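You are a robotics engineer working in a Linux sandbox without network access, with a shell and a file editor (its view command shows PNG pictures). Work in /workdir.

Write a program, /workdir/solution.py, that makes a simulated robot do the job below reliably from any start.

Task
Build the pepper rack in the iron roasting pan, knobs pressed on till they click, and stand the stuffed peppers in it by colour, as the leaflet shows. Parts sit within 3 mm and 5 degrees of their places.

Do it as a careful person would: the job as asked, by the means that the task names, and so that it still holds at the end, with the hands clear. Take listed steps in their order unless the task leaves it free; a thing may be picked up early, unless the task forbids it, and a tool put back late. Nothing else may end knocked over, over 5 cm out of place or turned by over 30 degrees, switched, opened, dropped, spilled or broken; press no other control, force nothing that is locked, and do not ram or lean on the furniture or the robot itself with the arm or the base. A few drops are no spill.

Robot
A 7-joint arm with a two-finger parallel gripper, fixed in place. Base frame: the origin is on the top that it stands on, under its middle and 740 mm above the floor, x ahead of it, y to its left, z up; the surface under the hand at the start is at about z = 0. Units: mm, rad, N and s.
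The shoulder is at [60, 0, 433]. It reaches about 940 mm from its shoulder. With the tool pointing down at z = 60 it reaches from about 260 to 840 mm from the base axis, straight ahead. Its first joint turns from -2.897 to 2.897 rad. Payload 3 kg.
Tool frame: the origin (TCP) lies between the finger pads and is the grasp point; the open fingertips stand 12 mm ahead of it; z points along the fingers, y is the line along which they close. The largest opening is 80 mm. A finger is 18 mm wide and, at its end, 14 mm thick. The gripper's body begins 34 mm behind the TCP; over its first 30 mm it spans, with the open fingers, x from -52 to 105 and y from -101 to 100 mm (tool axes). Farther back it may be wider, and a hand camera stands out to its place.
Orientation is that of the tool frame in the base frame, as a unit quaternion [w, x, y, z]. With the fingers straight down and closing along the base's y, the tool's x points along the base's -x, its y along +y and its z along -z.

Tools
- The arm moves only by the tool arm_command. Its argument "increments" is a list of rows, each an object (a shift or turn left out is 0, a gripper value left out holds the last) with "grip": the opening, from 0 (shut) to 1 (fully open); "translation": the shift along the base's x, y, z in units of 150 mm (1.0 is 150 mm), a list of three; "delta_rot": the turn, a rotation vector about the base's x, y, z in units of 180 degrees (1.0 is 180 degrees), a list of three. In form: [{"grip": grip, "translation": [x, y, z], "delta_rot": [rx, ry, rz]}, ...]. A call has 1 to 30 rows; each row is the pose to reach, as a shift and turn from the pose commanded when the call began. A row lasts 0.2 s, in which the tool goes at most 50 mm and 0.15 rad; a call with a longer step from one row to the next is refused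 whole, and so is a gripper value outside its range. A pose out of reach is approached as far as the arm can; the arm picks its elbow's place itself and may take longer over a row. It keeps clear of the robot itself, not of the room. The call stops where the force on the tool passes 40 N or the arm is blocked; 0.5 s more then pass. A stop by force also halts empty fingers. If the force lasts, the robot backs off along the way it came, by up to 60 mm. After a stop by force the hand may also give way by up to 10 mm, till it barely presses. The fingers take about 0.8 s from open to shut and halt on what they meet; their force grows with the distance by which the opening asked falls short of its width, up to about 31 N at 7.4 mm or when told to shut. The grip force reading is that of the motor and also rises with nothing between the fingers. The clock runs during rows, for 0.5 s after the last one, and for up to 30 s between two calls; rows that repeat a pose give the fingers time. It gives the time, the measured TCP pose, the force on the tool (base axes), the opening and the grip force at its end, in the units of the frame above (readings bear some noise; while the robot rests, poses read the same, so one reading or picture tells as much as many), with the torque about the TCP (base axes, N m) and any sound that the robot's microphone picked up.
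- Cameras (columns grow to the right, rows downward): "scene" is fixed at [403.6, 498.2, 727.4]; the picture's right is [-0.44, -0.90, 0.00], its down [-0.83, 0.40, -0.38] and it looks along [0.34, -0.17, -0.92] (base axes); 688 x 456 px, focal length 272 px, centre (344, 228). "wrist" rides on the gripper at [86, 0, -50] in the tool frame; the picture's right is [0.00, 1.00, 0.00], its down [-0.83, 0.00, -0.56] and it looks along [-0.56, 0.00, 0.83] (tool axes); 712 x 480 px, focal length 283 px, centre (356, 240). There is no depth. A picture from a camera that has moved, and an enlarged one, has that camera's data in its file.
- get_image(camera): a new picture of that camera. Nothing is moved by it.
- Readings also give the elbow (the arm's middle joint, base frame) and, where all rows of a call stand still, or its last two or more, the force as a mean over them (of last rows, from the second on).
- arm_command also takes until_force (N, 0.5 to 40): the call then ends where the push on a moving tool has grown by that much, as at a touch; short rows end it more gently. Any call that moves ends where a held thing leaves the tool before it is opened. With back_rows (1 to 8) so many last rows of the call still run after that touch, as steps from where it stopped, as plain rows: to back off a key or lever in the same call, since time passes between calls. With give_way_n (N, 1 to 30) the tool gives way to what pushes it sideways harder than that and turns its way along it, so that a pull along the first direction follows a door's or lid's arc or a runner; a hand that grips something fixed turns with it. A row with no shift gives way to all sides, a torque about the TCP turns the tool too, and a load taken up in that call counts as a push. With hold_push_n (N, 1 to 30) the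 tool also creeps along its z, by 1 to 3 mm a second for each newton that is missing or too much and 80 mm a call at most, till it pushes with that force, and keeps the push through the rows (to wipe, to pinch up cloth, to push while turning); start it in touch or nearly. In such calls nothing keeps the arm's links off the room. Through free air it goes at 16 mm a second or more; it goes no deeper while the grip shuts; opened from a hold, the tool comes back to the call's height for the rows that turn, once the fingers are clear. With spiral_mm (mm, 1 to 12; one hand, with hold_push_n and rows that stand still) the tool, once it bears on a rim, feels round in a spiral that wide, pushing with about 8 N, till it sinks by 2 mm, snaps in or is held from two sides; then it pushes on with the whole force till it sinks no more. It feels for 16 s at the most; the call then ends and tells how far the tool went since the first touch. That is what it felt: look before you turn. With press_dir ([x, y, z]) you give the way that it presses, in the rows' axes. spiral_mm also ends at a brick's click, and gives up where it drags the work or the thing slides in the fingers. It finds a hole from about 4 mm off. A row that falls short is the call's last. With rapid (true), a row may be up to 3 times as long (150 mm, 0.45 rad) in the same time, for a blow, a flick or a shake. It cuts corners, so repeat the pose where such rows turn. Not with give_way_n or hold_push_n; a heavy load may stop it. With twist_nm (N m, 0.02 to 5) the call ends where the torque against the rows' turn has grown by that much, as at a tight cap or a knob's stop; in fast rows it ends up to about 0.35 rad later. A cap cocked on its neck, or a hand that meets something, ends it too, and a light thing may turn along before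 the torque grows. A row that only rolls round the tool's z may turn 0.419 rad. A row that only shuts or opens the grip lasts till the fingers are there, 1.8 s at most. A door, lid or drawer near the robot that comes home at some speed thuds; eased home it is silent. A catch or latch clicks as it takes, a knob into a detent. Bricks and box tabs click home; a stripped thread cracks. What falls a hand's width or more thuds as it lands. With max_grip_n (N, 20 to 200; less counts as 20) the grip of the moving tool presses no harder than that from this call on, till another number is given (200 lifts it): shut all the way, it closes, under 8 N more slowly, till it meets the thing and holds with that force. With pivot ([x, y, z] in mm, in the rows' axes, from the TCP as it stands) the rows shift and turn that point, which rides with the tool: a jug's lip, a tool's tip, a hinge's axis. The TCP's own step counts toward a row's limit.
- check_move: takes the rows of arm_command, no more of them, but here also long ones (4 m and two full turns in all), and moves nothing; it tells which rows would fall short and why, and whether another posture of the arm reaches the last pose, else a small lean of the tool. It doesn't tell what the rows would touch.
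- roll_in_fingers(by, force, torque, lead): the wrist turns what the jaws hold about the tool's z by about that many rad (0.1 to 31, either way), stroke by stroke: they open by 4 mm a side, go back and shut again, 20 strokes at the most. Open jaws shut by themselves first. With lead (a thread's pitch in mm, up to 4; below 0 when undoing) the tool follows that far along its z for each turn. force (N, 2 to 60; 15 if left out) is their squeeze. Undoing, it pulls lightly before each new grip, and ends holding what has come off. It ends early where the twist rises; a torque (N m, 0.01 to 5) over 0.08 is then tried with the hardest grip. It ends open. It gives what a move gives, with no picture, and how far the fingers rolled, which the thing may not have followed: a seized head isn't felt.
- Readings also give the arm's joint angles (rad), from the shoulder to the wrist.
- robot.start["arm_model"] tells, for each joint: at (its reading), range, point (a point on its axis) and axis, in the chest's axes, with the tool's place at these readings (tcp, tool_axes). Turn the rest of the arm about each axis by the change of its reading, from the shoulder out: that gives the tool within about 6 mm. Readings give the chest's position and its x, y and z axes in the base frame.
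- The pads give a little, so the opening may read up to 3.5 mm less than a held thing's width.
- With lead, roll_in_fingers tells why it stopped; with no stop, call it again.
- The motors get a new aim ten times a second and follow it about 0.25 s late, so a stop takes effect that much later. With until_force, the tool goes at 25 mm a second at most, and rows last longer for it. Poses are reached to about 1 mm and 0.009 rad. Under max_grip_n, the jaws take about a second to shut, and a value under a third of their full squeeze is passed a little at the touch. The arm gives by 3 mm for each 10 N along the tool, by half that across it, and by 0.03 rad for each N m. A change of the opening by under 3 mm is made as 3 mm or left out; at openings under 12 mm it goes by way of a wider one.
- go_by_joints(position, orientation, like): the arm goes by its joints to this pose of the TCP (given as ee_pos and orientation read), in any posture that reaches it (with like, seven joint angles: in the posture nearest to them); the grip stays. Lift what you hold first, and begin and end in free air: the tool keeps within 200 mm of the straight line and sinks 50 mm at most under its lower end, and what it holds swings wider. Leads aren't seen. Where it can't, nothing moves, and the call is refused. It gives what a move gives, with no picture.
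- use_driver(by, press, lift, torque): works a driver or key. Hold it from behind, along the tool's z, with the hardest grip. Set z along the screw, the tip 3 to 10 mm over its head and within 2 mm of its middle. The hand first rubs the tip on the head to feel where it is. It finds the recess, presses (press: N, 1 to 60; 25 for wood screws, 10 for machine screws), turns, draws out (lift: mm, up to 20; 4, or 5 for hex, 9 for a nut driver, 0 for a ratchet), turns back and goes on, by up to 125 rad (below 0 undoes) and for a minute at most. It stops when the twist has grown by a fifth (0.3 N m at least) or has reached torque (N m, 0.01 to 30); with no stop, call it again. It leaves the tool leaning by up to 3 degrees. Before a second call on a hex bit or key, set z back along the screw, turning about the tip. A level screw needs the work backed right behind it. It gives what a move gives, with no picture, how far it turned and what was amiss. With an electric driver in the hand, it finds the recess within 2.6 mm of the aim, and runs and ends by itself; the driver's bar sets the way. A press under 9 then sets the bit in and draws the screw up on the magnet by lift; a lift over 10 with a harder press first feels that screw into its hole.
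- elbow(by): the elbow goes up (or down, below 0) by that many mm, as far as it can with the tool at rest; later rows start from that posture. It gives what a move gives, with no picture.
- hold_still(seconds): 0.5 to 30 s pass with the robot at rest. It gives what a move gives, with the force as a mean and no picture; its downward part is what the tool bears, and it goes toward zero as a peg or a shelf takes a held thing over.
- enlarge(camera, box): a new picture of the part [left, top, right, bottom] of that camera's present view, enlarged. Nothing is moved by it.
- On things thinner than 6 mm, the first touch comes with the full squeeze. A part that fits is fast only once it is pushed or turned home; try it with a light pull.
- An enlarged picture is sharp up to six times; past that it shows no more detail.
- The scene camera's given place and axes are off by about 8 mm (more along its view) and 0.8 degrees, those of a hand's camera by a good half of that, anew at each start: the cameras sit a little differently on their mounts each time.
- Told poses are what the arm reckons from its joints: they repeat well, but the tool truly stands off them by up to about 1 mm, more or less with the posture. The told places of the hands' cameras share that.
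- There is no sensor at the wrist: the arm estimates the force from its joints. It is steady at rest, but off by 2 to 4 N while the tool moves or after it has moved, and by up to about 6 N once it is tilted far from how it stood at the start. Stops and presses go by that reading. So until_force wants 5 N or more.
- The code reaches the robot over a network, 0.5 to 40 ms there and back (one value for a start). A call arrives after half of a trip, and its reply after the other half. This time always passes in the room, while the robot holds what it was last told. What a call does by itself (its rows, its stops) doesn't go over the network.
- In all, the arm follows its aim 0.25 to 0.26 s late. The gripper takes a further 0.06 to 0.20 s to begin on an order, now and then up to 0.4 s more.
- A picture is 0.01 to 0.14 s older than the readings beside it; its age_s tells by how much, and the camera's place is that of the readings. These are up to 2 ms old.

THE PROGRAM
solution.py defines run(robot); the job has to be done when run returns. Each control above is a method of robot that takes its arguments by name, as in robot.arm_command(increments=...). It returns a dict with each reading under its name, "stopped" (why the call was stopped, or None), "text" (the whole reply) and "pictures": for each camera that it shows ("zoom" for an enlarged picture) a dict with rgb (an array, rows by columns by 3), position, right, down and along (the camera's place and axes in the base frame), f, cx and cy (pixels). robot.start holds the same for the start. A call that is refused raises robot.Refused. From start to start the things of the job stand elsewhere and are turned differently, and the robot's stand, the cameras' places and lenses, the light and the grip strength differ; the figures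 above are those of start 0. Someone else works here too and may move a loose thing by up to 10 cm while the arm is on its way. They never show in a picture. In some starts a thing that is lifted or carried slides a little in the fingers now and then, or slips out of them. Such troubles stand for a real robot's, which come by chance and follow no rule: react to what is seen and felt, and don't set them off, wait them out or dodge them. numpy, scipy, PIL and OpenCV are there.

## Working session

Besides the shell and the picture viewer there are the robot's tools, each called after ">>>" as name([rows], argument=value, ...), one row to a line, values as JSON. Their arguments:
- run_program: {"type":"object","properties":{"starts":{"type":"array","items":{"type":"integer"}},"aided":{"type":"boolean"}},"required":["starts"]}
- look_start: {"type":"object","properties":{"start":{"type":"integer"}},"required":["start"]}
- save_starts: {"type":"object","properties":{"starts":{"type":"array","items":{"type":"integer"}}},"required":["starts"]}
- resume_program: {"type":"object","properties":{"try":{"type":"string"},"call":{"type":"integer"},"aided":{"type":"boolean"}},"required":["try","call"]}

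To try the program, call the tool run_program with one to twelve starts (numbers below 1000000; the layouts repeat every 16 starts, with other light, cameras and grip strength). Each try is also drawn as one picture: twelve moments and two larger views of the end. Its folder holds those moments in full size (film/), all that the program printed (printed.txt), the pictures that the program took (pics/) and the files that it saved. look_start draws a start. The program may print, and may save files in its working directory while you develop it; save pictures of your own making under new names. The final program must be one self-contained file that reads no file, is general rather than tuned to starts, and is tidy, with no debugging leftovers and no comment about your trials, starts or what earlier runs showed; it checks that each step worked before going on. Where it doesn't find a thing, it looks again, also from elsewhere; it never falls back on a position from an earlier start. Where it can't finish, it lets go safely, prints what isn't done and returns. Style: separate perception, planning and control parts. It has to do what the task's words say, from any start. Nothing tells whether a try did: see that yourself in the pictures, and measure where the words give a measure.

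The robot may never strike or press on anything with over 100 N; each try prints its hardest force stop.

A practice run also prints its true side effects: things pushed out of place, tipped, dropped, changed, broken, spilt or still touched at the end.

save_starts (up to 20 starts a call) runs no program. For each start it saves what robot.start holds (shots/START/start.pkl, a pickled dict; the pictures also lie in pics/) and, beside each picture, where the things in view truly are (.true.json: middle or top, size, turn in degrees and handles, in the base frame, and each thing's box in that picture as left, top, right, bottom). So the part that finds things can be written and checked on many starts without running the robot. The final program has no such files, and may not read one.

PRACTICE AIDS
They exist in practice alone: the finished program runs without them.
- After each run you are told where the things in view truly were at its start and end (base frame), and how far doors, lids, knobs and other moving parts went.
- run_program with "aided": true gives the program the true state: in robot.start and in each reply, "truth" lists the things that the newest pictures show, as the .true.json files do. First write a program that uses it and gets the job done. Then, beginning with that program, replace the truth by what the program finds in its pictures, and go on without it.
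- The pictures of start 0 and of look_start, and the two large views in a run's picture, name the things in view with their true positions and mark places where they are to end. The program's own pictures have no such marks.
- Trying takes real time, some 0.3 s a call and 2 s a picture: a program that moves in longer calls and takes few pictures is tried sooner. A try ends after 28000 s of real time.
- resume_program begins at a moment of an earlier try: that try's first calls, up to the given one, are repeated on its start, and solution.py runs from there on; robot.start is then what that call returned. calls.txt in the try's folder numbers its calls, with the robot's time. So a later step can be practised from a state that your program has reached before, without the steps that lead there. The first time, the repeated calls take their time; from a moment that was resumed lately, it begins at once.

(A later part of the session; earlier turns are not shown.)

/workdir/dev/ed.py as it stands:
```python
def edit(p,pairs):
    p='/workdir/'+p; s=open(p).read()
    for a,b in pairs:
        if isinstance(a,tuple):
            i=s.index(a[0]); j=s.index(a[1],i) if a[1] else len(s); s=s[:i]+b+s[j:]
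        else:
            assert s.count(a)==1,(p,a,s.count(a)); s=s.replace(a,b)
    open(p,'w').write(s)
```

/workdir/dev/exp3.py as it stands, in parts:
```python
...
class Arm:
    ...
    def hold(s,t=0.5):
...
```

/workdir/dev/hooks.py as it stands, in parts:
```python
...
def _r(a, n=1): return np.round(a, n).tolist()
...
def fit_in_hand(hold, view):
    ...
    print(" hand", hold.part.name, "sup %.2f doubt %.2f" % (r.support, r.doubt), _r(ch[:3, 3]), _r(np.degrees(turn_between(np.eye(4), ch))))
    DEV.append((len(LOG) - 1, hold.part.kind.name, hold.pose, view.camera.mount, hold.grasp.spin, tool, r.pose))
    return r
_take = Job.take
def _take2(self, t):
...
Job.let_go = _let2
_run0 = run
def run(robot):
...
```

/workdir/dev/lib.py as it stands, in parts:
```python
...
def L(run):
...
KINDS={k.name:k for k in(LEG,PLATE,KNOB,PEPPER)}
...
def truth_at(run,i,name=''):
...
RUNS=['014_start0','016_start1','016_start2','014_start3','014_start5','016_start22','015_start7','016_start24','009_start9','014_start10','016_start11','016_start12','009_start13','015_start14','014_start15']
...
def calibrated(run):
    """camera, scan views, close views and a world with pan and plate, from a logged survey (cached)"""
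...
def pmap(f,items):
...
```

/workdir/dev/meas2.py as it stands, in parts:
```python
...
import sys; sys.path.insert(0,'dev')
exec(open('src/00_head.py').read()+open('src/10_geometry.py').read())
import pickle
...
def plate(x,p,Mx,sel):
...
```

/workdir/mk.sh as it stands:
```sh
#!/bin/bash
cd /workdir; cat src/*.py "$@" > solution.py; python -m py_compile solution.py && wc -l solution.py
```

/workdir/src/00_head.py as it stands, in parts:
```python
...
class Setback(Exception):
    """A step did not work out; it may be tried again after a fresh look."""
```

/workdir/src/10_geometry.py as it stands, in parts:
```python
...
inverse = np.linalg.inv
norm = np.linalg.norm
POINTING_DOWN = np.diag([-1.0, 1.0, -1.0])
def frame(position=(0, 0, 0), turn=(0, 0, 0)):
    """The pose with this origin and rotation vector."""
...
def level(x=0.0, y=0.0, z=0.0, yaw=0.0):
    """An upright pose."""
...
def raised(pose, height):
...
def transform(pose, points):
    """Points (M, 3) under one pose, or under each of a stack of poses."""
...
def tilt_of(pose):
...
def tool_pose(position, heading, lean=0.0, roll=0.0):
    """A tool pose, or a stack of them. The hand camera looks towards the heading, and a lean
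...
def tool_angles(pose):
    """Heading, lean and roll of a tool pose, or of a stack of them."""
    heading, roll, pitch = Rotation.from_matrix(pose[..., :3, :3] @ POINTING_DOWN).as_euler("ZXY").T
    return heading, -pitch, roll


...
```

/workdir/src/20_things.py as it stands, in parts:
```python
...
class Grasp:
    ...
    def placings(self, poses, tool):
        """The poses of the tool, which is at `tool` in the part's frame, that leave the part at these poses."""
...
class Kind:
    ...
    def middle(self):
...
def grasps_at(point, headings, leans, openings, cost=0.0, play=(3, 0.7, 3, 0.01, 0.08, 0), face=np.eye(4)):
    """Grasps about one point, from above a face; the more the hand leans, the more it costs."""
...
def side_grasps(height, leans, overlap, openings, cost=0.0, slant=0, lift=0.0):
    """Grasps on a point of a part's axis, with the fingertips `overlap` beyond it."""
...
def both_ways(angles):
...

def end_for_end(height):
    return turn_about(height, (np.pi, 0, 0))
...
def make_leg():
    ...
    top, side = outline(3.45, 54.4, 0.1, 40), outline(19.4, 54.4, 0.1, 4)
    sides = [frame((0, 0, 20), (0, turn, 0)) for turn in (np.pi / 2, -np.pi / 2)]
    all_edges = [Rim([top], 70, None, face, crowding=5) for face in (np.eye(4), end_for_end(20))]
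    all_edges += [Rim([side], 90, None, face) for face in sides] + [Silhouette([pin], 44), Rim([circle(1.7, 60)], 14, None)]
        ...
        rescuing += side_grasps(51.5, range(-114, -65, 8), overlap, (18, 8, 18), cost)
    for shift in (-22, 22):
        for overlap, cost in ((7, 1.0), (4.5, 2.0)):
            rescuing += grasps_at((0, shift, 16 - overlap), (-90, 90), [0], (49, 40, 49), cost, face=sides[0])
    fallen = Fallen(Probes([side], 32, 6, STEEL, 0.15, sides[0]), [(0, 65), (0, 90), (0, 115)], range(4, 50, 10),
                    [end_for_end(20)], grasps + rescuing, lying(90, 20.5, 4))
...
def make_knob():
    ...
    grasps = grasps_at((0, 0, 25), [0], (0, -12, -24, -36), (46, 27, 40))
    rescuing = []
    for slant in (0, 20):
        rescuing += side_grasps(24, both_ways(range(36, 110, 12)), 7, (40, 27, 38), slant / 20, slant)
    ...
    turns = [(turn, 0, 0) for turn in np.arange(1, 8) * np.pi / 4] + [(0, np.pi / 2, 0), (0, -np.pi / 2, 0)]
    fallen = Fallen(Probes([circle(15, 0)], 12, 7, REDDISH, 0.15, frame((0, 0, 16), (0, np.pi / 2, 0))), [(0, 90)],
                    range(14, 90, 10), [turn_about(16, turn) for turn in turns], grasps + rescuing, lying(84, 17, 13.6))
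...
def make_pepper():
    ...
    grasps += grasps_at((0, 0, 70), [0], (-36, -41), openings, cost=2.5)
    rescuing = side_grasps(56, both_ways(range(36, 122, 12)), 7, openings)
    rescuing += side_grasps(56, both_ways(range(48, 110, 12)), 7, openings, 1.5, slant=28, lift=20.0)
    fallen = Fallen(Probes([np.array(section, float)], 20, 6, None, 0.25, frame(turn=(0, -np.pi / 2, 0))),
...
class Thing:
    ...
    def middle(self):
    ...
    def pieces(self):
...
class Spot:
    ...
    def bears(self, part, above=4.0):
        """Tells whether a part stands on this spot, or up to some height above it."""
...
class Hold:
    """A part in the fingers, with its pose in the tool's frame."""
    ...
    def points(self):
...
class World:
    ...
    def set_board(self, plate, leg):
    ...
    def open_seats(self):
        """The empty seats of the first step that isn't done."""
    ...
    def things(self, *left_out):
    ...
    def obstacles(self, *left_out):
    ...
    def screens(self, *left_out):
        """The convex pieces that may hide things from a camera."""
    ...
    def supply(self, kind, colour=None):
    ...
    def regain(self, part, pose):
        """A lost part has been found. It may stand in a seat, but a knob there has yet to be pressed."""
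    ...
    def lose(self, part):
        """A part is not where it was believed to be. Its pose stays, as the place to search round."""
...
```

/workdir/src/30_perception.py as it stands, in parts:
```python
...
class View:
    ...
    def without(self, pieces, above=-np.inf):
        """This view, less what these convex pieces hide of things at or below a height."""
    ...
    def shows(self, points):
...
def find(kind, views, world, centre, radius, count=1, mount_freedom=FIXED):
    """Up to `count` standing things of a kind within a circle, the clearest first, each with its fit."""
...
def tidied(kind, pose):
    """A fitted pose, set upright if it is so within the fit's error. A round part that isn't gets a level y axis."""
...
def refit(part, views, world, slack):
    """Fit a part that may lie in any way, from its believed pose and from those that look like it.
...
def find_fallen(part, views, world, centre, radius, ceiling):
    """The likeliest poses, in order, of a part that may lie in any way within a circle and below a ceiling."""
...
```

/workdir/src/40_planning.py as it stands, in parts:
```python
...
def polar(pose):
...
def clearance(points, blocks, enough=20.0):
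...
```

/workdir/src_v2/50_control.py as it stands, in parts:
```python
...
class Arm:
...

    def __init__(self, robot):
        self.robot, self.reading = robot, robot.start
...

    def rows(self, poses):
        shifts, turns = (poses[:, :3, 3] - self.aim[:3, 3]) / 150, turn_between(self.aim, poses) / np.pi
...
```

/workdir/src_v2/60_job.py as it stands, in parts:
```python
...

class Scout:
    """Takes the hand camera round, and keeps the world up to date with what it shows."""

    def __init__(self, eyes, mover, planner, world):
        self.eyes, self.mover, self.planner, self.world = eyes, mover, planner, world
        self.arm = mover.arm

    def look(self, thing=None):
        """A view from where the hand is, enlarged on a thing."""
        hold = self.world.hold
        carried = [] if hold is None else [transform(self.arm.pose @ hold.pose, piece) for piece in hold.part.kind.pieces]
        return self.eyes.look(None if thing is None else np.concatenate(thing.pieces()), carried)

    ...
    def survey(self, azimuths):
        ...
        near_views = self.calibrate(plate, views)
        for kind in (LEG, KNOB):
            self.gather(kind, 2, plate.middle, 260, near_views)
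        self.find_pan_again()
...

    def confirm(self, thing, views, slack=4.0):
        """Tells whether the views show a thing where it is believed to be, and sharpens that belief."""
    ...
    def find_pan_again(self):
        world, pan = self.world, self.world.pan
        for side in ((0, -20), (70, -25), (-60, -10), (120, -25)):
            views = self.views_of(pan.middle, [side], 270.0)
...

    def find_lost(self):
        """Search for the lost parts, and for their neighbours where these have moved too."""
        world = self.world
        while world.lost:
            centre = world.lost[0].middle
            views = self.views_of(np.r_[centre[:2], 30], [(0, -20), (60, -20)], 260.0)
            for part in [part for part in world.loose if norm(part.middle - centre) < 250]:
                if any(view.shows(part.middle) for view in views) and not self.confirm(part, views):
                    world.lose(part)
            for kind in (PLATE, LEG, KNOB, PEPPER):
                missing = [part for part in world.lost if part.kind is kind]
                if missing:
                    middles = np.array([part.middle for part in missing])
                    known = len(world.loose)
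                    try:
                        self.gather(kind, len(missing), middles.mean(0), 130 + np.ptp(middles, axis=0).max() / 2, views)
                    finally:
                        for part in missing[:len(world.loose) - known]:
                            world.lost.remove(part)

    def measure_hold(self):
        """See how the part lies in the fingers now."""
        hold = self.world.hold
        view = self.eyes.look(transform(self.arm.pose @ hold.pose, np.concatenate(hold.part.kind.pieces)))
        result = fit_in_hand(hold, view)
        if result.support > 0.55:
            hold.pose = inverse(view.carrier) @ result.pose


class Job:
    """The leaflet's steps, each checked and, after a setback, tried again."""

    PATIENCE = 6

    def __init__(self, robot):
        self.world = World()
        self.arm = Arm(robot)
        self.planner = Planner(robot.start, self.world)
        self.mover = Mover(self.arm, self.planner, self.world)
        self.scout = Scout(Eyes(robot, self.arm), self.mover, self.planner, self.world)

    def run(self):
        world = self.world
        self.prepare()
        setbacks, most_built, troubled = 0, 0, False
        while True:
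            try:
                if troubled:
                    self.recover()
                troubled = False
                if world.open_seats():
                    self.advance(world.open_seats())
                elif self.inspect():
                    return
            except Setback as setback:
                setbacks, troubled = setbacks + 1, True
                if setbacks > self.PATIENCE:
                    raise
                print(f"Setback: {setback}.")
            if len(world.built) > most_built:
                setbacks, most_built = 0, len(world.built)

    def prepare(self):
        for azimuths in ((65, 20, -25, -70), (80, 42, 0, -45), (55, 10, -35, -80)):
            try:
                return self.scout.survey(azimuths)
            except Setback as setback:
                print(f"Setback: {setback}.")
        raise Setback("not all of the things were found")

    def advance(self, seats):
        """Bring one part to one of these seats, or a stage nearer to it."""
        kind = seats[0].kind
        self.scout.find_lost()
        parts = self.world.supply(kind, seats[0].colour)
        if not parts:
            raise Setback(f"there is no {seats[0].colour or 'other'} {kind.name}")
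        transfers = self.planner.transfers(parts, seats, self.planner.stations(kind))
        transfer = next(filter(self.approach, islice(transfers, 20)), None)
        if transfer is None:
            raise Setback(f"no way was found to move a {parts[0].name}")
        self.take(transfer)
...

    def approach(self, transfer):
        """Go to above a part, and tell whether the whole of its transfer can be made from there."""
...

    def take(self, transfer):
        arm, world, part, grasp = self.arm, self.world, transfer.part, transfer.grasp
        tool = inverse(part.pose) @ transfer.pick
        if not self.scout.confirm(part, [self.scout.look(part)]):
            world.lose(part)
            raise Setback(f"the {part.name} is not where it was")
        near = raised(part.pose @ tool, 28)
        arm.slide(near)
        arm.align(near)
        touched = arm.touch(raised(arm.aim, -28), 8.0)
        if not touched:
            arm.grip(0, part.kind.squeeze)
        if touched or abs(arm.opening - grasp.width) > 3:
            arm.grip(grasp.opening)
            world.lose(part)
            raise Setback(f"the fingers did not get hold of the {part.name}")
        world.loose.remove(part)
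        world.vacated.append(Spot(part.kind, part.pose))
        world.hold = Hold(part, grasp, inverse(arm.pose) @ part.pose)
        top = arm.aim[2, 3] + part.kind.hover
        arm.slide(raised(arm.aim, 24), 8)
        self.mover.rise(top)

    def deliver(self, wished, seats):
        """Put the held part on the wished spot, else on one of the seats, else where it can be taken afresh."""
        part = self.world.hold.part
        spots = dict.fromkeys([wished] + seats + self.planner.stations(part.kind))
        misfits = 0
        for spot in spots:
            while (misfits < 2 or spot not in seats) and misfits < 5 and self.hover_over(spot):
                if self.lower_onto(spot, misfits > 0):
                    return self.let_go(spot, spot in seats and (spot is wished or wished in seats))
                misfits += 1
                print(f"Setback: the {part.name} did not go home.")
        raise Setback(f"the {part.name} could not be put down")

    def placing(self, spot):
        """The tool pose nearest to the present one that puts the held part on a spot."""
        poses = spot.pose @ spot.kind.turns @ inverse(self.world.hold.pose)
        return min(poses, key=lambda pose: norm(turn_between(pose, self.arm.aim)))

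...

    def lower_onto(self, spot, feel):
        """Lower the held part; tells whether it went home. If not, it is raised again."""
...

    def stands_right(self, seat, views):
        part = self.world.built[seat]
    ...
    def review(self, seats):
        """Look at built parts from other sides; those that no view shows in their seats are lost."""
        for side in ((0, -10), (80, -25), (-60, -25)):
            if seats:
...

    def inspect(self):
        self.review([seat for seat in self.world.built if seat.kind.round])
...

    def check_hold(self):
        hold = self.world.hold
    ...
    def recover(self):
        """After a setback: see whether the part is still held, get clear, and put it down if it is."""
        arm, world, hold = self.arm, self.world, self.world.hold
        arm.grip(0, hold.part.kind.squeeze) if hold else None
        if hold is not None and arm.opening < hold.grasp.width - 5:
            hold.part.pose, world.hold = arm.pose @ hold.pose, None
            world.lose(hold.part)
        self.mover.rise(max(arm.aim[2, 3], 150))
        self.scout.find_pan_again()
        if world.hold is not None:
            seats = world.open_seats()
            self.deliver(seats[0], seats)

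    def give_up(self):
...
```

```bash
cd /workdir; python - <<'EOF'
exec(open('dev/ed.py').read())
edit('src/60_job.py',[
("class Scout:\n","SCANS = [(65, 20, -25, -70), (80, 42, 0, -45), (55, 10, -35, -80)]\nSIDES = [(0, -15), (75, -25), (-60, -25), (130, -25)]\n\n\nclass Scout:\n"),
(('        for kind in (LEG, KNOB):\n            self.gather','    def confirm('),'''        legs = self.gather(LEG, plate.middle, 260, near_views)
        world.set_board(plate, legs[0])
        self.gather(KNOB, plate.middle, 260, near_views)
        self.find_pan_again()
        peppers = find(PEPPER, views, world, world.pan.middle, 520, len(ALL_HOLES))
        if not peppers:
            raise Setback("the peppers were not found")
        self.gather(PEPPER, np.median([pepper.middle for pepper, _ in peppers], axis=0), 200)

    def gather(self, kind, centre, radius, views=()):
        """Find the standing parts of a kind round a place, from more and more sides. The missing ones are lost."""
        world, centre = self.world, np.r_[centre[:2], 30]
        steps = [step for step in world.steps if step[0].kind is kind]
        for side in SIDES:
            missing = sum(map(len, steps)) - len(world.supply(kind))
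            if missing:
                views = views or self.views_of(centre, [side], 260.0)
                for part, _ in find(kind, views, world, centre, radius, missing):
                    world.add(part)
                views = ()
        if not world.supply(kind):
            raise Setback(f"no {kind.name} was found")
        for step in steps:
            for seat in step[len(world.supply(kind, step[0].colour)):]:
                world.lose(Thing(kind, level(*world.supply(kind)[0].pose[:3, 3]), seat.colour))
        return world.supply(kind)

'''),
(('    def find_lost(self):','    def measure_hold'),'''    def find_lost(self):
        """Search for each lost part round the place where it was, and then all over the table."""
        world, searched = self.world, []
        while part := next((part for part in world.lost if part not in searched), None):
            searched.append(part)
            self.searches += 1
            centre = np.r_[part.middle[:2], 30]
            sides = np.add(SIDES[:3], (25 * (self.searches % 3), 0))
            views = self.views_of(centre, sides, 250.0)
            found = self.pick_out(part, views, centre, 140, 100)
            if self.check_neighbours(centre, views) and not found:
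                found = self.pick_out(part, views, centre, 140, 100)
            if not found and not self.pick_out(part, self.scan(SCANS[self.searches % 3]), centre, 520, 45):
                print(f"A {part.name} was not found.")

    def pick_out(self, part, views, centre, radius, ceiling):
        """Look closely at the likeliest places of a lost part in these views; tells whether it was at one."""
        def standing():
            found = find(part.kind, views, self.world, centre, radius, 2)
            return [thing.pose for thing, _ in found if thing.colour == part.colour]

        def fallen():
            return find_fallen(part, views, self.world, centre, radius, ceiling)[:3]

        for pose in (pose for finder in (standing, fallen) if views for pose in finder()):
            guess = Thing(part.kind, pose, part.colour)
            if self.examine(guess):
                self.world.regain(part, guess.pose)
                return True
        return False

    def examine(self, part):
        """Tells whether close views from three sides show a part about where it is guessed to be, and fits it."""
        views = self.views_of(part.middle, SIDES[:3], 210.0, part)
        if len(views) < 2:
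            return False
        if part.kind is PEPPER and part.upright and self.confirm(part, views):
            return True
        result, clearness = refit(part, views, self.world, 5.0)
        part.pose = result.pose
        apart = all(norm(part.middle - other.middle) > 12 for other in self.world.things() if other.kind is part.kind)
        return apart and result.support > 0.6 and result.doubt < 1 and clearness > 0.2

    def check_neighbours(self, centre, views):
        """Loose parts that should show in these views and don't are lost too; tells whether any are."""
        world = self.world
        gone = [part for part in world.loose if norm(part.middle - centre) < 160 and not self.confirm(part, views)
                and any(view.without(world.screens(part), part.middle[2]).shows(part.middle) for view in views)]
        for part in gone:
            world.lose(part)
        return bool(gone)

'''),
("        self.arm = mover.arm\n","        self.arm = mover.arm\n        self.searches = 0\n"),
("for side in ((0, -20), (70, -25), (-60, -10), (120, -25)):","for side in SIDES:"),
(('    PATIENCE = 6','    def __init__(self, robot)'),'    PATIENCE = 14\n\n'),
(('    def run(self):','    def approach('),'''    def run(self):
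        world = self.world
        self.prepare()
        attempts, most_built, troubled = 0, 0, bool(world.lost)
        while attempts < self.PATIENCE:
            attempts += 1
            try:
                if troubled:
                    self.recover()
                troubled = False
                if not world.open_seats():
                    return self.review([seat for seat in world.built if seat.kind.round])
                self.advance(world.open_seats())
            except Setback as setback:
                troubled = True
                print(f"Setback: {setback}.")
            if len(world.built) > most_built:
                attempts, most_built = 0, len(world.built)
        raise Setback("too many attempts brought no progress")

    def prepare(self):
        for azimuths in SCANS:
            try:
                return self.scout.survey(azimuths)
            except Setback as setback:
                print(f"Setback: {setback}.")
        raise Setback("not all of the things were found")

    def advance(self, seats):
        """Bring one part to one of these seats, or a stage nearer to it. Fallen parts come first."""
        planner, kind = self.planner, seats[0].kind
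        parts = self.world.supply(kind, seats[0].colour)
        if not parts:
            raise Setback(f"there is no {seats[0].colour or 'other'} {kind.name}")
        for part, seat in ((part, seat) for part in parts for seat in seats if kind is KNOB and seat.bears(part, 20)):
            return self.press_again(part, seat)
        rescues = (way for part in parts if not part.upright for way in planner.rescues(part, seats)[:12])
        transfers = islice(planner.transfers([part for part in parts if part.upright], seats), 20)
        transfer = next(filter(self.approach, chain(rescues, transfers)), None)
        if transfer is None:
            raise Setback(f"no way was found to move a {parts[0].name}")
        self.take(transfer)
        top = self.arm.aim[2, 3] + kind.hover
        self.arm.slide(raised(self.arm.aim, 24), 8)
        self.mover.rise(top)
        self.deliver(transfer.spot, seats)

    def press_again(self, knob, seat):
        """Press on a knob that is on its pin already, and may be fast there."""
        transfer = next(filter(self.approach, islice(self.planner.transfers([knob], [seat]), 4)), None)
        if transfer is None:
            raise Setback("no way was found to press the knob on")
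        self.take(transfer)
        self.press()
        self.let_go(seat, True)

'''),
(('    def take(self','    def placing('),'''    def take(self, transfer):
        """From above a part, look at it once more, go down and grip it."""
        arm, world, part, grasp = self.arm, self.world, transfer.part, transfer.grasp
        part.pose = transfer.pick @ inverse(grasp.tool)
        if not self.scout.confirm(part, [self.scout.look(part)]):
            self.planner.failures[grasp] += 1
            world.lose(part)
            raise Setback(f"the {part.name} is not where it was")
        pick = part.pose @ grasp.tool
        arm.slide(raised(pick, 28))
        arm.align(raised(pick, 28))
        if arm.touch(raised(arm.aim, -28), 8.0):
            arm.slide(raised(arm.aim, 0.5))
        reached = (arm.pose - pick)[2, 3] < 4
        if reached:
            arm.grip(0, part.kind.squeeze)
        if not reached or abs(arm.opening - grasp.width) > 3:
            arm.grip(grasp.opening)
            self.planner.failures[grasp] += 1
            world.lose(part)
            raise Setback(f"the fingers did not get hold of the {part.name}")
        world.loose.remove(part)
        world.hold = Hold(part, grasp, inverse(arm.pose) @ part.pose)

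    def deliver(self, wished, seats):
        """Put the held part on the wished spot, else on one of the seats, else where it can be taken afresh."""
        planner, part, grasp = self.planner, self.world.hold.part, self.world.hold.grasp
        if part.kind is KNOB and grasp not in KNOB.grasps:
            seats = []
        misfits = 0
        for spot in dict.fromkeys([wished] * bool(wished) + seats + planner.stations(part) + planner.beds(part)):
            while misfits < (2 if spot in seats or spot is wished else 4) and self.hover_over(spot):
                if self.lower_onto(spot, spot in seats, misfits > 0):
                    return self.let_go(spot, spot in seats)
                misfits += 1
                print(f"Setback: the {part.name} did not go home.")
        raise Setback(f"the {part.name} could not be put down")

'''),
("        poses = spot.pose @ spot.kind.turns @ inverse(self.world.hold.pose)\n","        hold = self.world.hold\n        poses = hold.grasp.placings(spot.poses, inverse(hold.pose))\n"),
(('    def lower_onto(','    def stands_right('),'''    def lower_onto(self, spot, is_seat, feel):
        """Lower the held part; tells whether it went home. If not, it is raised again."""
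        arm, kind, lifted = self.arm, spot.kind, self.world.hold.grasp.lift > 0
        place = self.placing(spot)
        near = raised(place, kind.lead)
        arm.slide(near)
        arm.align(near)
        arm.sounds.clear()
        touched = arm.touch(raised(arm.aim, -kind.lead - (0 if lifted else 10)), kind.push, 3)
        if touched and feel and is_seat and kind is not PEPPER and (arm.pose - place)[2, 3] > kind.home_gap:
            arm.feel_in(kind.push)
        home = (touched or lifted) and (arm.pose - place)[2, 3] < kind.home_gap
        if kind is KNOB and is_seat:
            home = touched and (home or feel) and self.press()
        self.check_hold()
        if not home:
            self.mover.rise(place[2, 3] + kind.hover)
        return home

    def press(self):
        """Press the held knob down, harder and harder; tells whether it clicked."""
        arm = self.arm
        for force in (12, 22, 32):
            if not arm.heard("snap"):
                arm.touch(raised(arm.aim, -8 if force > 12 else -20), force, 1)
        return arm.heard("snap")

    def let_go(self, spot, is_seat):
        """Open the fingers, rise, and look whether the part has stayed as it should."""
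        arm, world, scout = self.arm, self.world, self.scout
        part, grasp = world.hold.part, world.hold.grasp
        arm.grip(grasp.release)
        part.pose, world.hold = spot.pose, None
        settles = grasp.slant is not None or not part.upright
        if is_seat and not settles:
            world.built[spot] = part
        else:
            world.loose.append(part)
        top = arm.aim[2, 3] + part.kind.hover
        arm.slide(raised(arm.aim, 20), 10)
        self.mover.rise(top)
        if settles:
            world.lose(part)
            scout.find_lost()
        elif is_seat and not self.stands_right(spot, [scout.look(world.pan)]):
            self.review([spot])

'''),
(('    def inspect(self):','    def check_hold'),''),
("for side in ((0, -10), (80, -25), (-60, -25)):","for side in SIDES[:3]:"),
('''        self.scout.find_pan_again()
        if world.hold is not None:
            seats = world.open_seats()
            self.deliver(seats[0], seats)
''','''        self.scout.find_pan_again()
        if world.hold is not None:
            self.deliver(None, world.open_seats())
        self.scout.find_lost()
'''),
('"""After a setback: see whether the part is still held, get clear, and put it down if it is."""','"""After a setback: get clear, put down the part if it is still held, and search for what is lost."""'),
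("        arm.grip(0, hold.part.kind.squeeze) if hold else None\n        if hold is not None and arm.opening < hold.grasp.width - 5:\n            hold.part.pose, world.hold = arm.pose @ hold.pose, None\n            world.lose(hold.part)\n",
 "        if hold is not None:\n            arm.grip(0, hold.part.kind.squeeze)\n            if arm.opening < hold.grasp.width - 5:\n                hold.part.pose, world.hold = arm.pose @ hold.pose, None\n                world.lose(hold.part)\n"),
])
edit('src/50_control.py',[
('''    def rows(self, poses):''','''    def heard(self, word):
        return any(word in sound for sound in self.sounds)

    def rows(self, poses):'''),
])
EOF
python dev/q.py "
for r in ['017_start13']:
    lg=L(r); i=next(i for i,(n,k,x) in enumerate(lg) if x.get('heard'))
    calls(r,i-4,i+3)
" | cut -c1-200; grep -h seated runs/017_start13/out.txt | head -7
```

```text
139 arm_comm 3  161.1 [609.8, 222.2, 99.8] [-1.8, 0.3, -1.2] 26.2    
140 arm_comm 2  162.1 [608.8, 222.3, 100.0] [-1.8, 1.1, -1.1] 26.2    
141 arm_comm 2  163.0 [609.8, 222.5, 99.7] [-1.0, 0.4, -1.3] 26.2    
142 arm_comm 13 {'until_force': 10.0} 165.9 [610.5, 222.7, 75.1] [-1.6, -0.7, 1.2] 26.2  stopped in row 12: the force on the tool changed by as much as was asked; the commanded pose now lies on the ro
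143 arm_comm 8 {'until_force': 22} 168.0 [610.8, 223.0, 73.6] [-7.2, -2.3, 16.3] 26.2 snap   
144 arm_comm 1 {'max_grip_n': 200.0} 169.8 [610.3, 222.8, 73.6] [-1.7, 0.0, -1.5] 40.2    
145 arm_comm 3  170.9 [609.9, 222.6, 86.2] [-1.5, -1.0, -1.7] 40.2    
[73]  seated [-1.8, 0.1, 3.7] [] True
[93]  seated [0.4, -0.4, -0.0] [] True
[117]  seated [-0.1, 0.5, 0.4] [] True
[143]  seated [1.3, 0.8, 1.6] ['snap'] True
[175]  seated [1.8, 0.1, 1.2] ['snap'] True
[197]  seated [0.0, -1.0, 0.1] [] True
[224]  seated [-0.2, 0.2, 1.2] [] True
```

```bash
cd /workdir; python - <<'EOF'
exec(open('dev/ed.py').read())
edit('src/60_job.py',[
('''        for force in (12, 22, 32):
            if not arm.heard("snap"):
                arm.touch(raised(arm.aim, -8 if force > 12 else -20), force, 1)
''','''        for force in (22, 32):
            if not arm.heard("snap"):
                arm.touch(raised(arm.aim, -10), force, 1)
'''),
('''        self.take(transfer)
        self.press()
''','''        self.take(transfer)
        self.arm.sounds.clear()
        self.arm.touch(raised(self.arm.aim, -25), KNOB.push, 3)
        self.press()
'''),
])
edit('dev/hooks.py',[
("hold.grasp.spin, tool","hold.grasp.play, tool"),
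(('_take = Job.take','_run0 = run'),'''def _d(kind, T): return f"{transform(T, kind.middle).round().astype(int).tolist()} az{np.degrees(np.arctan2(T[1,2],T[0,2])):.0f} tilt{np.degrees(tilt_of(T)):.0f}"
_refit = refit
_in_ff = [0]
def refit(part, views, world, slack):
    r, c = _refit(part, views, world, slack)
    if _in_ff[0]: _in_ff.append(f"{r.support:.2f}/{c:.2f}{_d(part.kind, r.pose)}")
    else: print(" refit", part.name, "sup %.2f clear %.2f doubt %.2f ev %.0f" % (r.support, c, r.doubt, r.evidence), _d(part.kind, r.pose), len(views))
    return r, c
_ff = find_fallen
def find_fallen(part, views, world, centre, radius, ceiling):
    _in_ff[:] = [1]
    try: found = _ff(part, views, world, centre, radius, ceiling)
    finally: _in_ff[0] = 0
    print("fallen", part.name, radius, len(found), " ".join(_in_ff[1:4]))
    return found
_take = Job.take
def _take2(self, t):
    g = t.grasp
    print("TAKE", t.part.name, round(t.cost, 1), _r(np.degrees(polar(t.pick)[3:6]), 0), _r(np.degrees(polar(t.place)[3:5]), 0), _r(g.tool[:3, 3]), "" if g in t.part.kind.grasps else f"phi{np.degrees(tool_angles(g.tool)[1]):.0f} slant{g.slant is not None} to {_d(t.part.kind, t.spot.pose)}", self.arm.reading["time_s"])
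    _take(self, t)
Job.take = _take2
_let = Job.let_go
def _let2(self, spot, final):
    print(" seated", _r((self.arm.pose - self.placing(spot))[:3, 3]), self.arm.sounds, final)
    _let(self, spot, final)
Job.let_go = _let2
'''),
])
EOF
cat > dev/drop.py <<'EOF'

# ---- practice only: lets parts fall on purpose
_deliver = Job.deliver
_plan = {}
def _deliver2(self, wished, seats):
    arm, hold = self.arm, self.world.hold
    if not _plan:
        rng = _plan["rng"] = np.random.default_rng(int(abs(arm.robot.start["ee_pos"][0] * 1000)) + SEED)
        _plan["when"] = {int(rng.integers(*span)) for span in SPANS}
    rng, n = _plan["rng"], len(self.world.built)
    if wished is not None and n in _plan["when"]:
        _plan["when"].remove(n)
        goal = raised(self.planner.placings(hold, wished)[0], hold.part.kind.hover)
        route = next(self.planner.routes(arm.aim, goal, arm.opening, self.mover.load))
        k = 0 if rng.random() < 0.55 else int(rng.integers(0, len(route)))
        if k: arm.follow(route[:k])
        way = np.r_[rng.normal(size=2), 0]; way *= rng.uniform(5, 16) / norm(way)
        print("DROP", hold.part.name, k, "of", len(route), _r(arm.aim[:3, 3], 0))
        rows = np.array([frame(way * s + (0, 0, -2 * abs(s))) @ arm.aim for s in (1, 2, 1, 0)])
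        arm.command(rows, min(80, hold.grasp.width + 8) if hold.part.kind is not PLATE else 80)
        arm.grip(hold.grasp.opening)
        raise Setback("dropped on purpose")
    return _deliver(self, wished, seats)
Job.deliver = _deliver2
EOF
cat > dev/t9.py <<'EOF'
exec(open('/workdir/dev/lib.py').read())
def world_of(run):
    f=f'/workdir/dev/world_{run}.pkl'
    cam,vs,cs,w=calibrated(run); plate=w.loose[0]
    lf,out=pickle.load(open(f,'rb')); w.leaflet=Thing(LEAFLET,lf)
    for n,p,c in out: w.add(Thing(KINDS[n],p,c))
    w.set_board(plate,w.supply(LEG)[0])
    return w
def next_transfer(pl,w,seats):
    kind=seats[0].kind; parts=w.supply(kind,seats[0].colour)
    def ok(t):
        load=Hold(t.part,t.grasp,inverse(t.grasp.tool)).points()
        return next(pl.routes(raised(t.pick,kind.hover),raised(t.place,kind.hover),t.grasp.width,load,t.part),None) is not None
    res=(way for p in parts if not p.upright for way in pl.rescues(p,seats)[:12])
    return next(filter(ok,chain(res,islice(pl.transfers([p for p in parts if p.upright],seats),20))),None)
def play(w,pl,until=17,limit=22):
    out=[]; n=0
    while w.open_seats() and n<limit and len(w.built)<until:
        n+=1; seats=w.open_seats(); kind=seats[0].kind; t=next_transfer(pl,w,seats)
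        if t is None:
            out.append(f'{kind.name} NONE'); w.built[seats[0]]=Thing(kind,seats[0].pose); continue
        t.part.pose=t.spot.pose
        if t.spot in seats: w.loose.remove(t.part); w.built[t.spot]=t.part
        out.append(('' if t.spot in seats else 'S' if t.part.upright else 'B')+f'{t.cost:.0f}'+('' if t.grasp in kind.grasps else f'[{np.degrees(tool_angles(t.pick)[1]):.0f},{np.degrees(tool_angles(t.place)[1]):.0f},z{t.grasp.tool[2,3]:.0f}w{t.grasp.width}c{t.grasp.cost:.0f}]'))
    return out
def one(run):
    w=world_of(run); pl=Planner(L(run)[0][2],w); t0=time.time()
    out=[''.join(str(len(w.supply(k,c))) for k,c,_ in STEPS)]+play(w,pl)
    return f'{run} {time.time()-t0:.0f}s '+' '.join(out)
if __name__=='__main__': pmap(one,sys.argv[1:] or RUNS)
EOF
ls dev/world_* | wc -l; time OMP_NUM_THREADS=1 python dev/t9.py 2>&1 | cut -c1-160 | tail -20
```

```text
18
    result = (True, func(*args, **kwds))
                    ~~~~^^^^^^^^^^^^^^^
  File "/workdir/dev/t9.py", line 27, in one
    w=world_of(run); pl=Planner(L(run)[0][2],w); t0=time.time()
  File "/workdir/dev/t9.py", line 7, in world_of
    w.set_board(plate,w.supply(LEG)[0])
                      ~~~~~~~~~~~~~^^^
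IndexError: list index out of range
"""

The above exception was the direct cause of the following exception:

Traceback (most recent call last):
  File "/workdir/dev/t9.py", line 30, in <module>
    if __name__=='__main__': pmap(one,sys.argv[1:] or RUNS)
                             ~~~~^^^^^^^^^^^^^^^^^^^^^^^^^^
  File "<string>", line 131, in pmap
IndexError: list index out of range
real	1m30.578s
user	2m52.040s
sys	0m7.696s
```

```bash
cd /workdir; python - <<'EOF'
exec(open('dev/ed.py').read())
edit('dev/t9.py',[("    lf,out=pickle.load(open(f,'rb')); w.leaflet=Thing(LEAFLET,lf)\n","""    lf,out=pickle.load(open(f,'rb')); w.leaflet=Thing(LEAFLET,lf)
    if not any(n=='leg' for n,p,c in out):
        out+=[('leg',p.pose,None) for p,r in find(LEG,vs[:8]+cs,w,plate.middle,260,2)] or [('leg',level(*t[1][:2],8,np.radians(t[1][3])),None) for t in {tuple(t[1][:2]):t for i in range(len(L(run))//8) for t in truth_at(run,i,'rack leg') if abs(t[1][2]-38)<1}.values()]
        pickle.dump((lf,out),open(f,'wb'))
""")])
EOF
time OMP_NUM_THREADS=1 python dev/t9.py 2>&1 | cut -c1-160 | tail -20
```

```text
014_start0 14s 212631 4 3 1 3 1 0 0 0 1 1 2 pepper NONE 2 pepper NONE pepper NONE pepper NONE
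016_start1 18s 212344 5 3 5 2 1 3 3 3 5 5 2 3 7 4 3 3
016_start2 18s 211344 6 3 2 2 knob NONE 2 1 0 3 3 1 2 4 2 2 2
014_start3 18s 212344 6 3 2 2 0 2 1 0 3 3 1 2 5 3 2 2
014_start5 18s 212344 5 3 5 1 1 3 3 3 5 5 2 3 5 4 3 3
016_start22 19s 212344 4 3 2 1 1 0 3 0 1 6 1 2 2 4 2 2
015_start7 20s 212344 5 3 4 2 1 2 2 2 4 4 2 2 5 3 3 2
016_start24 20s 212344 4 3 1 5 2 0 0 3 1 6 1 2 3 2 4 2
009_start9 18s 212542 4 3 2 2 1 1 0 0 1 7 1 2 3 2 pepper NONE pepper NONE
014_start10 21s 312344 3 2 2 2 0 4 3 1 2 4 4 4 8 3 4 2
016_start11 20s 212344 3 S5 5 2 2 1 2 2 0 3 3 2 2 6 4 2 2
016_start12 21s 212344 5 2 2 1 0 2 2 1 3 3 1 2 3 3 2 2
009_start13 14s 212531 3 3 2 1 2 0 0 0 1 1 2 pepper NONE 2 pepper NONE pepper NONE pepper NONE
015_start14 19s 212344 5 3 5 2 1 3 3 3 5 5 2 3 5 4 3 3
014_start15 19s 212344 7 3 4 2 1 3 2 2 4 4 2 3 5 3 3 2
real	2m24.452s
user	4m33.717s
sys	0m12.864s
```

```bash
cd /workdir; cat > dev/t10.py <<'EOF'
exec(open('/workdir/dev/t9.py').read().split('def one')[0])
def fresh(run,built):
    w=world_of(run); pl=Planner(L(run)[0][2],w)
    for seat in [s for st in w.steps for s in st][:built]:
        ps=w.supply(seat.kind,seat.colour) or w.supply(seat.kind)
        if ps: w.loose.remove(ps[0])
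        w.built[seat]=Thing(seat.kind,seat.pose,seat.colour)
    return w,pl
def one(a):
    run,case=a; rng=np.random.default_rng(abs(hash(run[-2:]))%1000); out=[]
    for k in range(2):
        t0=time.time()
        if case=='leg':
            w,pl=fresh(run,0); p=w.supply(LEG)[k]; p.pose=p.pose@level(yaw=np.pi*rng.integers(2))@frame((-9,0,17.8),(0,np.radians(106),0)); n=1
            w.loose=[q for q in w.loose if q.kind is not LEG or q is p]
        elif case in('knob','knobU'):
            w,pl=fresh(run,3); p=w.supply(KNOB)[0]; w.loose=[q for q in w.loose if q.kind is not KNOB or q is p]
            p.pose=level(*p.pose[:3,3],rng.uniform(0,6.3))@(KNOB.fallen.lying if case=='knob' else end_for_end(16.2)); p.pose=tidied(KNOB,p.pose); n=4
        else:
            m=int(rng.integers(5,15)); w,pl=fresh(run,m); seats=w.open_seats(); ps=w.supply(PEPPER,seats[0].colour)
            if not ps: continue
            p=ps[0]; w.loose=[q for q in w.loose if q.colour!=p.colour or q is p]; n=m+1
            for _ in range(500):
                p.pose=level(*(w.pan.middle[:2]+rng.normal(size=2)*120),0,rng.uniform(0,6.3))@PEPPER.fallen.lying
                if clearance(np.concatenate(p.pieces())[None],w.obstacles(p)[1:])[0]>15: break
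        o=play(w,pl,n,4); out.append(' '.join(o)+f' {time.time()-t0:.0f}s')
    return f'{run} {case} '+' | '.join(out)
if __name__=='__main__': pmap(one,[(r,c) for c in sys.argv[1].split(',') for r in (sys.argv[2:] or ['016_start1','016_start2','014_start3','016_start22','016_start11','016_start12','015_start7','014_start15'])])
EOF
time OMP_NUM_THREADS=1 python dev/t10.py leg,knob,knobU,pepper 2>&1 | cut -c1-200 | tail -34
```

```text
/workdir/src/40_planning.py:133: UserWarning: Gimbal lock detected. Setting third angle to zero since it is not possible to uniquely determine all angles.
  _, _, _, heading, lean, roll = polar(poses).T
016_start1 leg B16[-0,-0,z20w40c2] S6[-40,50,z56w8c1] 3 13s | B13[-0,-16,z49w8c5] S3[-48,42,z57w8c1] 3 16s
016_start2 leg B11[-0,-0,z20w40c2] S2[-48,42,z57w8c1] 3 13s | B13[-0,-0,z20w40c2] S2[-48,42,z57w8c1] 3 13s
014_start3 leg B17[8,-8,z50w8c7] 4[16,-74,z54w8c2] 11s | leg NONE 0s
016_start22 leg B7[0,0,z20w40c2] S2[-48,42,z57w8c1] 1 17s | B15[-8,-24,z48w8c8] S2[24,-66,z55w8c2] 1 13s
016_start11 leg leg NONE 0s | B12[-0,-0,z20w40c1] S4[8,-82,z54w8c2] 4 12s
016_start12 leg B11[-0,-0,z20w40c2] 2[-48,42,z57w8c1] 12s | B15[-8,-24,z48w8c8] 2[-48,42,z57w8c1] 11s
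015_start7 leg B21[-0,-0,z20w40c2] 12[16,-74,z54w8c7] 23s | B22[0,-0,z20w40c2] 12[16,-74,z54w8c7] 23s
014_start15 leg B23[-0,-0,z20w40c2] S12[16,-74,z54w8c7] 3 23s | B22[-0,-0,z20w40c2] S12[16,-74,z54w8c7] 3 23s
016_start1 knob B7[-0,-0,z25w27c2] S3[12,-52,z26w27c2] 1 28s | S4[24,-40,z26w27c2] 1 5s
016_start2 knob S4[-36,28,z27w27c2] 0 3s | B10[-24,-24,z22w27c3] S4[24,-40,z26w27c2] 0 25s
014_start3 knob S4[-36,28,z27w27c2] 0 4s | B9[-12,-12,z23w27c2] S4[24,-40,z26w27c2] 0 26s
016_start22 knob S4[-36,28,z27w27c2] 0 3s | S4[-36,28,z27w27c2] 0 3s
016_start11 knob S4[-36,28,z27w27c2] 0 4s | S4[24,-40,z26w27c2] 0 4s
016_start12 knob S4[-36,28,z27w27c2] 0 5s | B8[-0,-0,z25w27c2] S3[12,-52,z26w27c2] 0 28s
015_start7 knob S4[-36,28,z27w27c2] 0 4s | S4[-36,28,z27w27c2] 0 4s
014_start15 knob S4[-36,28,z27w27c2] 1 4s | S4[-36,28,z27w27c2] 1 4s
016_start1 knobU B10[-54,22,z6w24c4] S3[12,-52,z26w27c2] 1 30s | B10[-54,22,z6w24c4] S3[12,-52,z26w27c2] 1 31s
016_start2 knobU B10[-54,22,z6w24c4] S4[-36,28,z27w27c2] 0 31s | B10[-54,22,z6w24c4] S4[-36,28,z27w27c2] 0 30s
014_start3 knobU B10[-54,22,z6w24c4] S4[-36,28,z27w27c2] 0 31s | B10[-54,22,z6w24c4] S4[-36,28,z27w27c2] 0 31s
016_start22 knobU B10[-54,22,z6w24c4] S4[-36,28,z27w27c2] 0 31s | B10[-54,22,z6w24c4] S4[-36,28,z27w27c2] 0 34s
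016_start11 knobU B10[30,-46,z5w24c4] S4[24,-40,z26w27c2] 0 35s | B10[30,-46,z5w24c4] S4[24,-40,z26w27c2] 0 35s
016_start12 knobU B10[-54,22,z6w24c4] S3[12,-52,z26w27c2] 0 35s | B10[-54,22,z6w24c4] S3[12,-52,z26w27c2] 0 36s
015_start7 knobU B13[30,-46,z5w24c4] knob NONE 32s | B13[30,-46,z5w24c4] knob NONE 32s
014_start15 knobU B10[-54,22,z6w24c4] S4[-36,28,z27w27c2] 1 35s | B10[-54,22,z6w24c4] S4[-36,28,z27w27c2] 1 35s
016_start1 pepper pepper NONE 1s | pepper NONE 1s
016_start2 pepper S4[-2,56,z57w27c3] 2 8s | pepper NONE 1s
014_start3 pepper S5[-26,32,z58w27c2] 2 6s | S4[-2,56,z57w27c3] 2 12s
016_start22 pepper pepper NONE 1s | pepper NONE 1s
016_start11 pepper 5[-14,44,z58w27c3] 2s | S4[26,-60,z58w27c2] 2 7s
016_start12 pepper pepper NONE 1s | S5[-10,-68,z55w27c3] 2 7s
015_start7 pepper S4[26,-60,z58w27c2] 2 12s | S4[-38,48,z59w27c1] 4 8s
014_start15 pepper S3[-38,48,z59w27c1] 2 6s | pepper NONE 1s
real	8m15.567s
user	16m2.455s
sys	0m7.984s
```

```bash
cd /workdir; python - <<'EOF'
exec(open('dev/ed.py').read())
edit('src/10_geometry.py',[
('''    heading, roll, pitch = Rotation.from_matrix(pose[..., :3, :3] @ POINTING_DOWN).as_euler("ZXY").T
    return heading, -pitch, roll
''','''    return (np.arctan2(-pose[..., 0, 1], pose[..., 1, 1]), np.arctan2(-pose[..., 2, 0], -pose[..., 2, 2]),
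            np.arcsin(np.clip(pose[..., 2, 1], -1, 1)))
''')])
edit('src/20_things.py',[
('''    for shift in (-22, 22):
        for overlap, cost in ((7, 1.0), (4.5, 2.0)):
            rescuing += grasps_at((0, shift, 16 - overlap), (-90, 90), [0], (49, 40, 49), cost, face=sides[0])
''','''    for shift in (-38, -20, 20, 38):
        for height, leans, cost in ((9, [0], 0.0), (11.5, (0, -15, 15), 1.0), (13, (-30, -42, 25), 1.0)):
            rescuing += grasps_at((0, shift, height), (-90, 90), leans, (49, 40, 49), cost + abs(shift) / 20, face=sides[0])
'''),
("    sides = [frame((0, 0, 20), (0, turn, 0)) for turn in (np.pi / 2, -np.pi / 2)]\n","    sides = [flank(20), level(yaw=np.pi) @ flank(20)]\n"),
("def end_for_end(height):",'''def flank(height):
    """A frame on a part's axis whose z points out of the part's side."""
    return frame((0, 0, height), (0, np.pi / 2, 0))


def end_for_end(height):'''),
("    rescuing = []\n","    rescuing = grasps_at((0, 0, 4), (-90, 90), [0], (44, 32, 42), 2.0, face=flank(16))\n"),
("frame((0, 0, 16), (0, np.pi / 2, 0))), [(0, 90)],","flank(16)), [(0, 90)],"),
("    rescuing = side_grasps(56, both_ways(range(36, 122, 12)), 7, openings)\n","    rescuing = grasps_at((0, 0, 4), (-90, 90), [0], (80, 69, 78), 4.0, face=flank(35))\n    rescuing += side_grasps(56, both_ways(range(36, 122, 12)), 7, openings)\n"),
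])
EOF
cat > dev/t11.py <<'EOF'
exec(open('/workdir/dev/t10.py').read().split('def one')[0])
T=tool_pose((1,2,3),0.7,-1.7,0.3); print(tool_angles(T))
def one(run):
    out=[]
    for k in range(2):
        for s in range(2):
            w,pl=fresh(run,0); p=w.supply(LEG)[k]; p.pose=p.pose@level(yaw=np.pi*s)@frame((-9,0,17.8),(0,np.radians(106),0))
            pk=pl.picks(p,p.pose,LEG.fallen.grasps); out.append(f'{len(pk)}:{min([c for _,c in pk.values()],default=0):.0f}')
            if not pk: out[-1]+=f' at {p.middle.round()} az {np.degrees(np.arctan2(p.pose[1,2],p.pose[0,2])):.0f}'
    return run+' '+' | '.join(out)
pmap(one,RUNS)
EOF
time OMP_NUM_THREADS=1 python dev/t11.py 2>&1 | cut -c1-200 | tail -34
```

```text
Traceback (most recent call last):
  File "/workdir/dev/t11.py", line 1, in <module>
    exec(open('/workdir/dev/t10.py').read().split('def one')[0])
    ~~~~^^^^^^^^^^^^^^^^^^^^^^^^^^^^^^^^^^^^^^^^^^^^^^^^^^^^^^^^
  File "<string>", line 1
    exec(open('/workdir/dev/t9.py').read().split('
                                                 ^
SyntaxError: unterminated string literal (detected at line 1)
real	0m0.048s
user	0m0.041s
sys	0m0.006s
```

```bash
cd /workdir; sed -i "1s/.*/exec(open('\/workdir\/dev\/t10.py').read().split(chr(10)+'def one')[0])/" dev/t11.py; time OMP_NUM_THREADS=1 python dev/t11.py 2>&1 | cut -c1-200 | tail -34
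```

```text
(np.float64(0.7000000000000001), np.float64(-1.7), np.float64(0.30000000000000004))
014_start0 1:12 | 48:4 | 3:6 | 0:0 at [326.  -8.  18.] az 45
016_start1 0:0 at [ 100. -234.   18.] az -135 | 14:5 | 19:6 | 1:12
016_start2 0:0 at [ 202. -126.   18.] az -138 | 14:5 | 2:8 | 0:0 at [ 179. -147.   18.] az 42
014_start3 6:7 | 0:0 at [ 100. -208.   18.] az 45 | 0:0 at [ 122. -186.   18.] az -135 | 5:6
014_start5 0:0 at [ 237. -145.   18.] az -90 | 14:5 | 12:7 | 1:12
016_start22 1:12 | 45:4 | 4:7 | 0:0 at [326.  -8.  18.] az 45
015_start7 0:0 at [ 135. -198.   18.] az -135 | 9:5 | 7:6 | 0:0 at [ 113. -220.   18.] az 45
016_start24 3:7 | 0:0 at [321.  -5.  18.] az 43 | 1:12 | 48:4
009_start9 1:12 | 45:4 | 2:8 | 0:0 at [315.   9.  18.] az 45
014_start10 0:0 at [ 625. -287.   18.] az -46 | 30:5 | 10:8 | 1:11
016_start11 0:0 at [ 236. -115.   18.] az -90 | 0:0 at [236. -75.  18.] az 90 | 0:0 at [236. -45.  18.] az -90 | 14:6
016_start12 0:0 at [ 100. -234.   18.] az -135 | 14:5 | 16:6 | 1:12
009_start13 2:7 | 0:0 at [326.  -8.  18.] az 45 | 1:12 | 10:5
015_start14 0:0 at [ 100. -234.   18.] az -135 | 14:5 | 8:6 | 1:12
014_start15 0:0 at [ 217. -116.   18.] az -89 | 0:0 at [216. -77.  18.] az 91 | 0:0 at [216. -46.  18.] az -89 | 9:6
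real	0m14.881s
user	0m27.187s
sys	0m0.889s
```

```bash
cd /workdir; sed -i "s/^            pk=pl.picks/            w.loose=[q for q in w.loose if q.kind is not LEG or q is p]; pk=pl.picks/" dev/t11.py; time OMP_NUM_THREADS=1 python dev/t11.py 2>&1 | cut -c1-200 | tail -34
```

```text
(np.float64(0.7000000000000001), np.float64(-1.7), np.float64(0.30000000000000004))
014_start0 7:7 | 48:4 | 3:6 | 35:6
016_start1 18:6 | 14:5 | 19:6 | 14:7
016_start2 2:8 | 14:5 | 2:8 | 7:8
014_start3 6:7 | 10:7 | 6:7 | 5:6
014_start5 18:6 | 14:5 | 12:7 | 12:7
016_start22 12:7 | 45:4 | 4:7 | 35:6
015_start7 8:7 | 9:5 | 7:6 | 13:7
016_start24 3:7 | 36:6 | 13:7 | 48:4
009_start9 13:7 | 45:4 | 2:8 | 36:6
014_start10 44:5 | 55:4 | 10:8 | 44:6
016_start11 0:0 at [ 236. -115.   18.] az -90 | 12:7 | 6:8 | 15:6
016_start12 6:6 | 15:5 | 16:6 | 13:7
009_start13 2:7 | 31:6 | 5:8 | 10:5
015_start14 18:6 | 14:5 | 8:6 | 13:7
014_start15 0:0 at [ 217. -116.   18.] az -89 | 7:7 | 3:8 | 9:6
real	0m15.400s
user	0m27.954s
sys	0m0.906s
```

```bash
cd /workdir; ./mk.sh dev/hooks.py dev/spy.py; python -m pyflakes solution.py 2>/dev/null | head
```

```text
1970 solution.py
```

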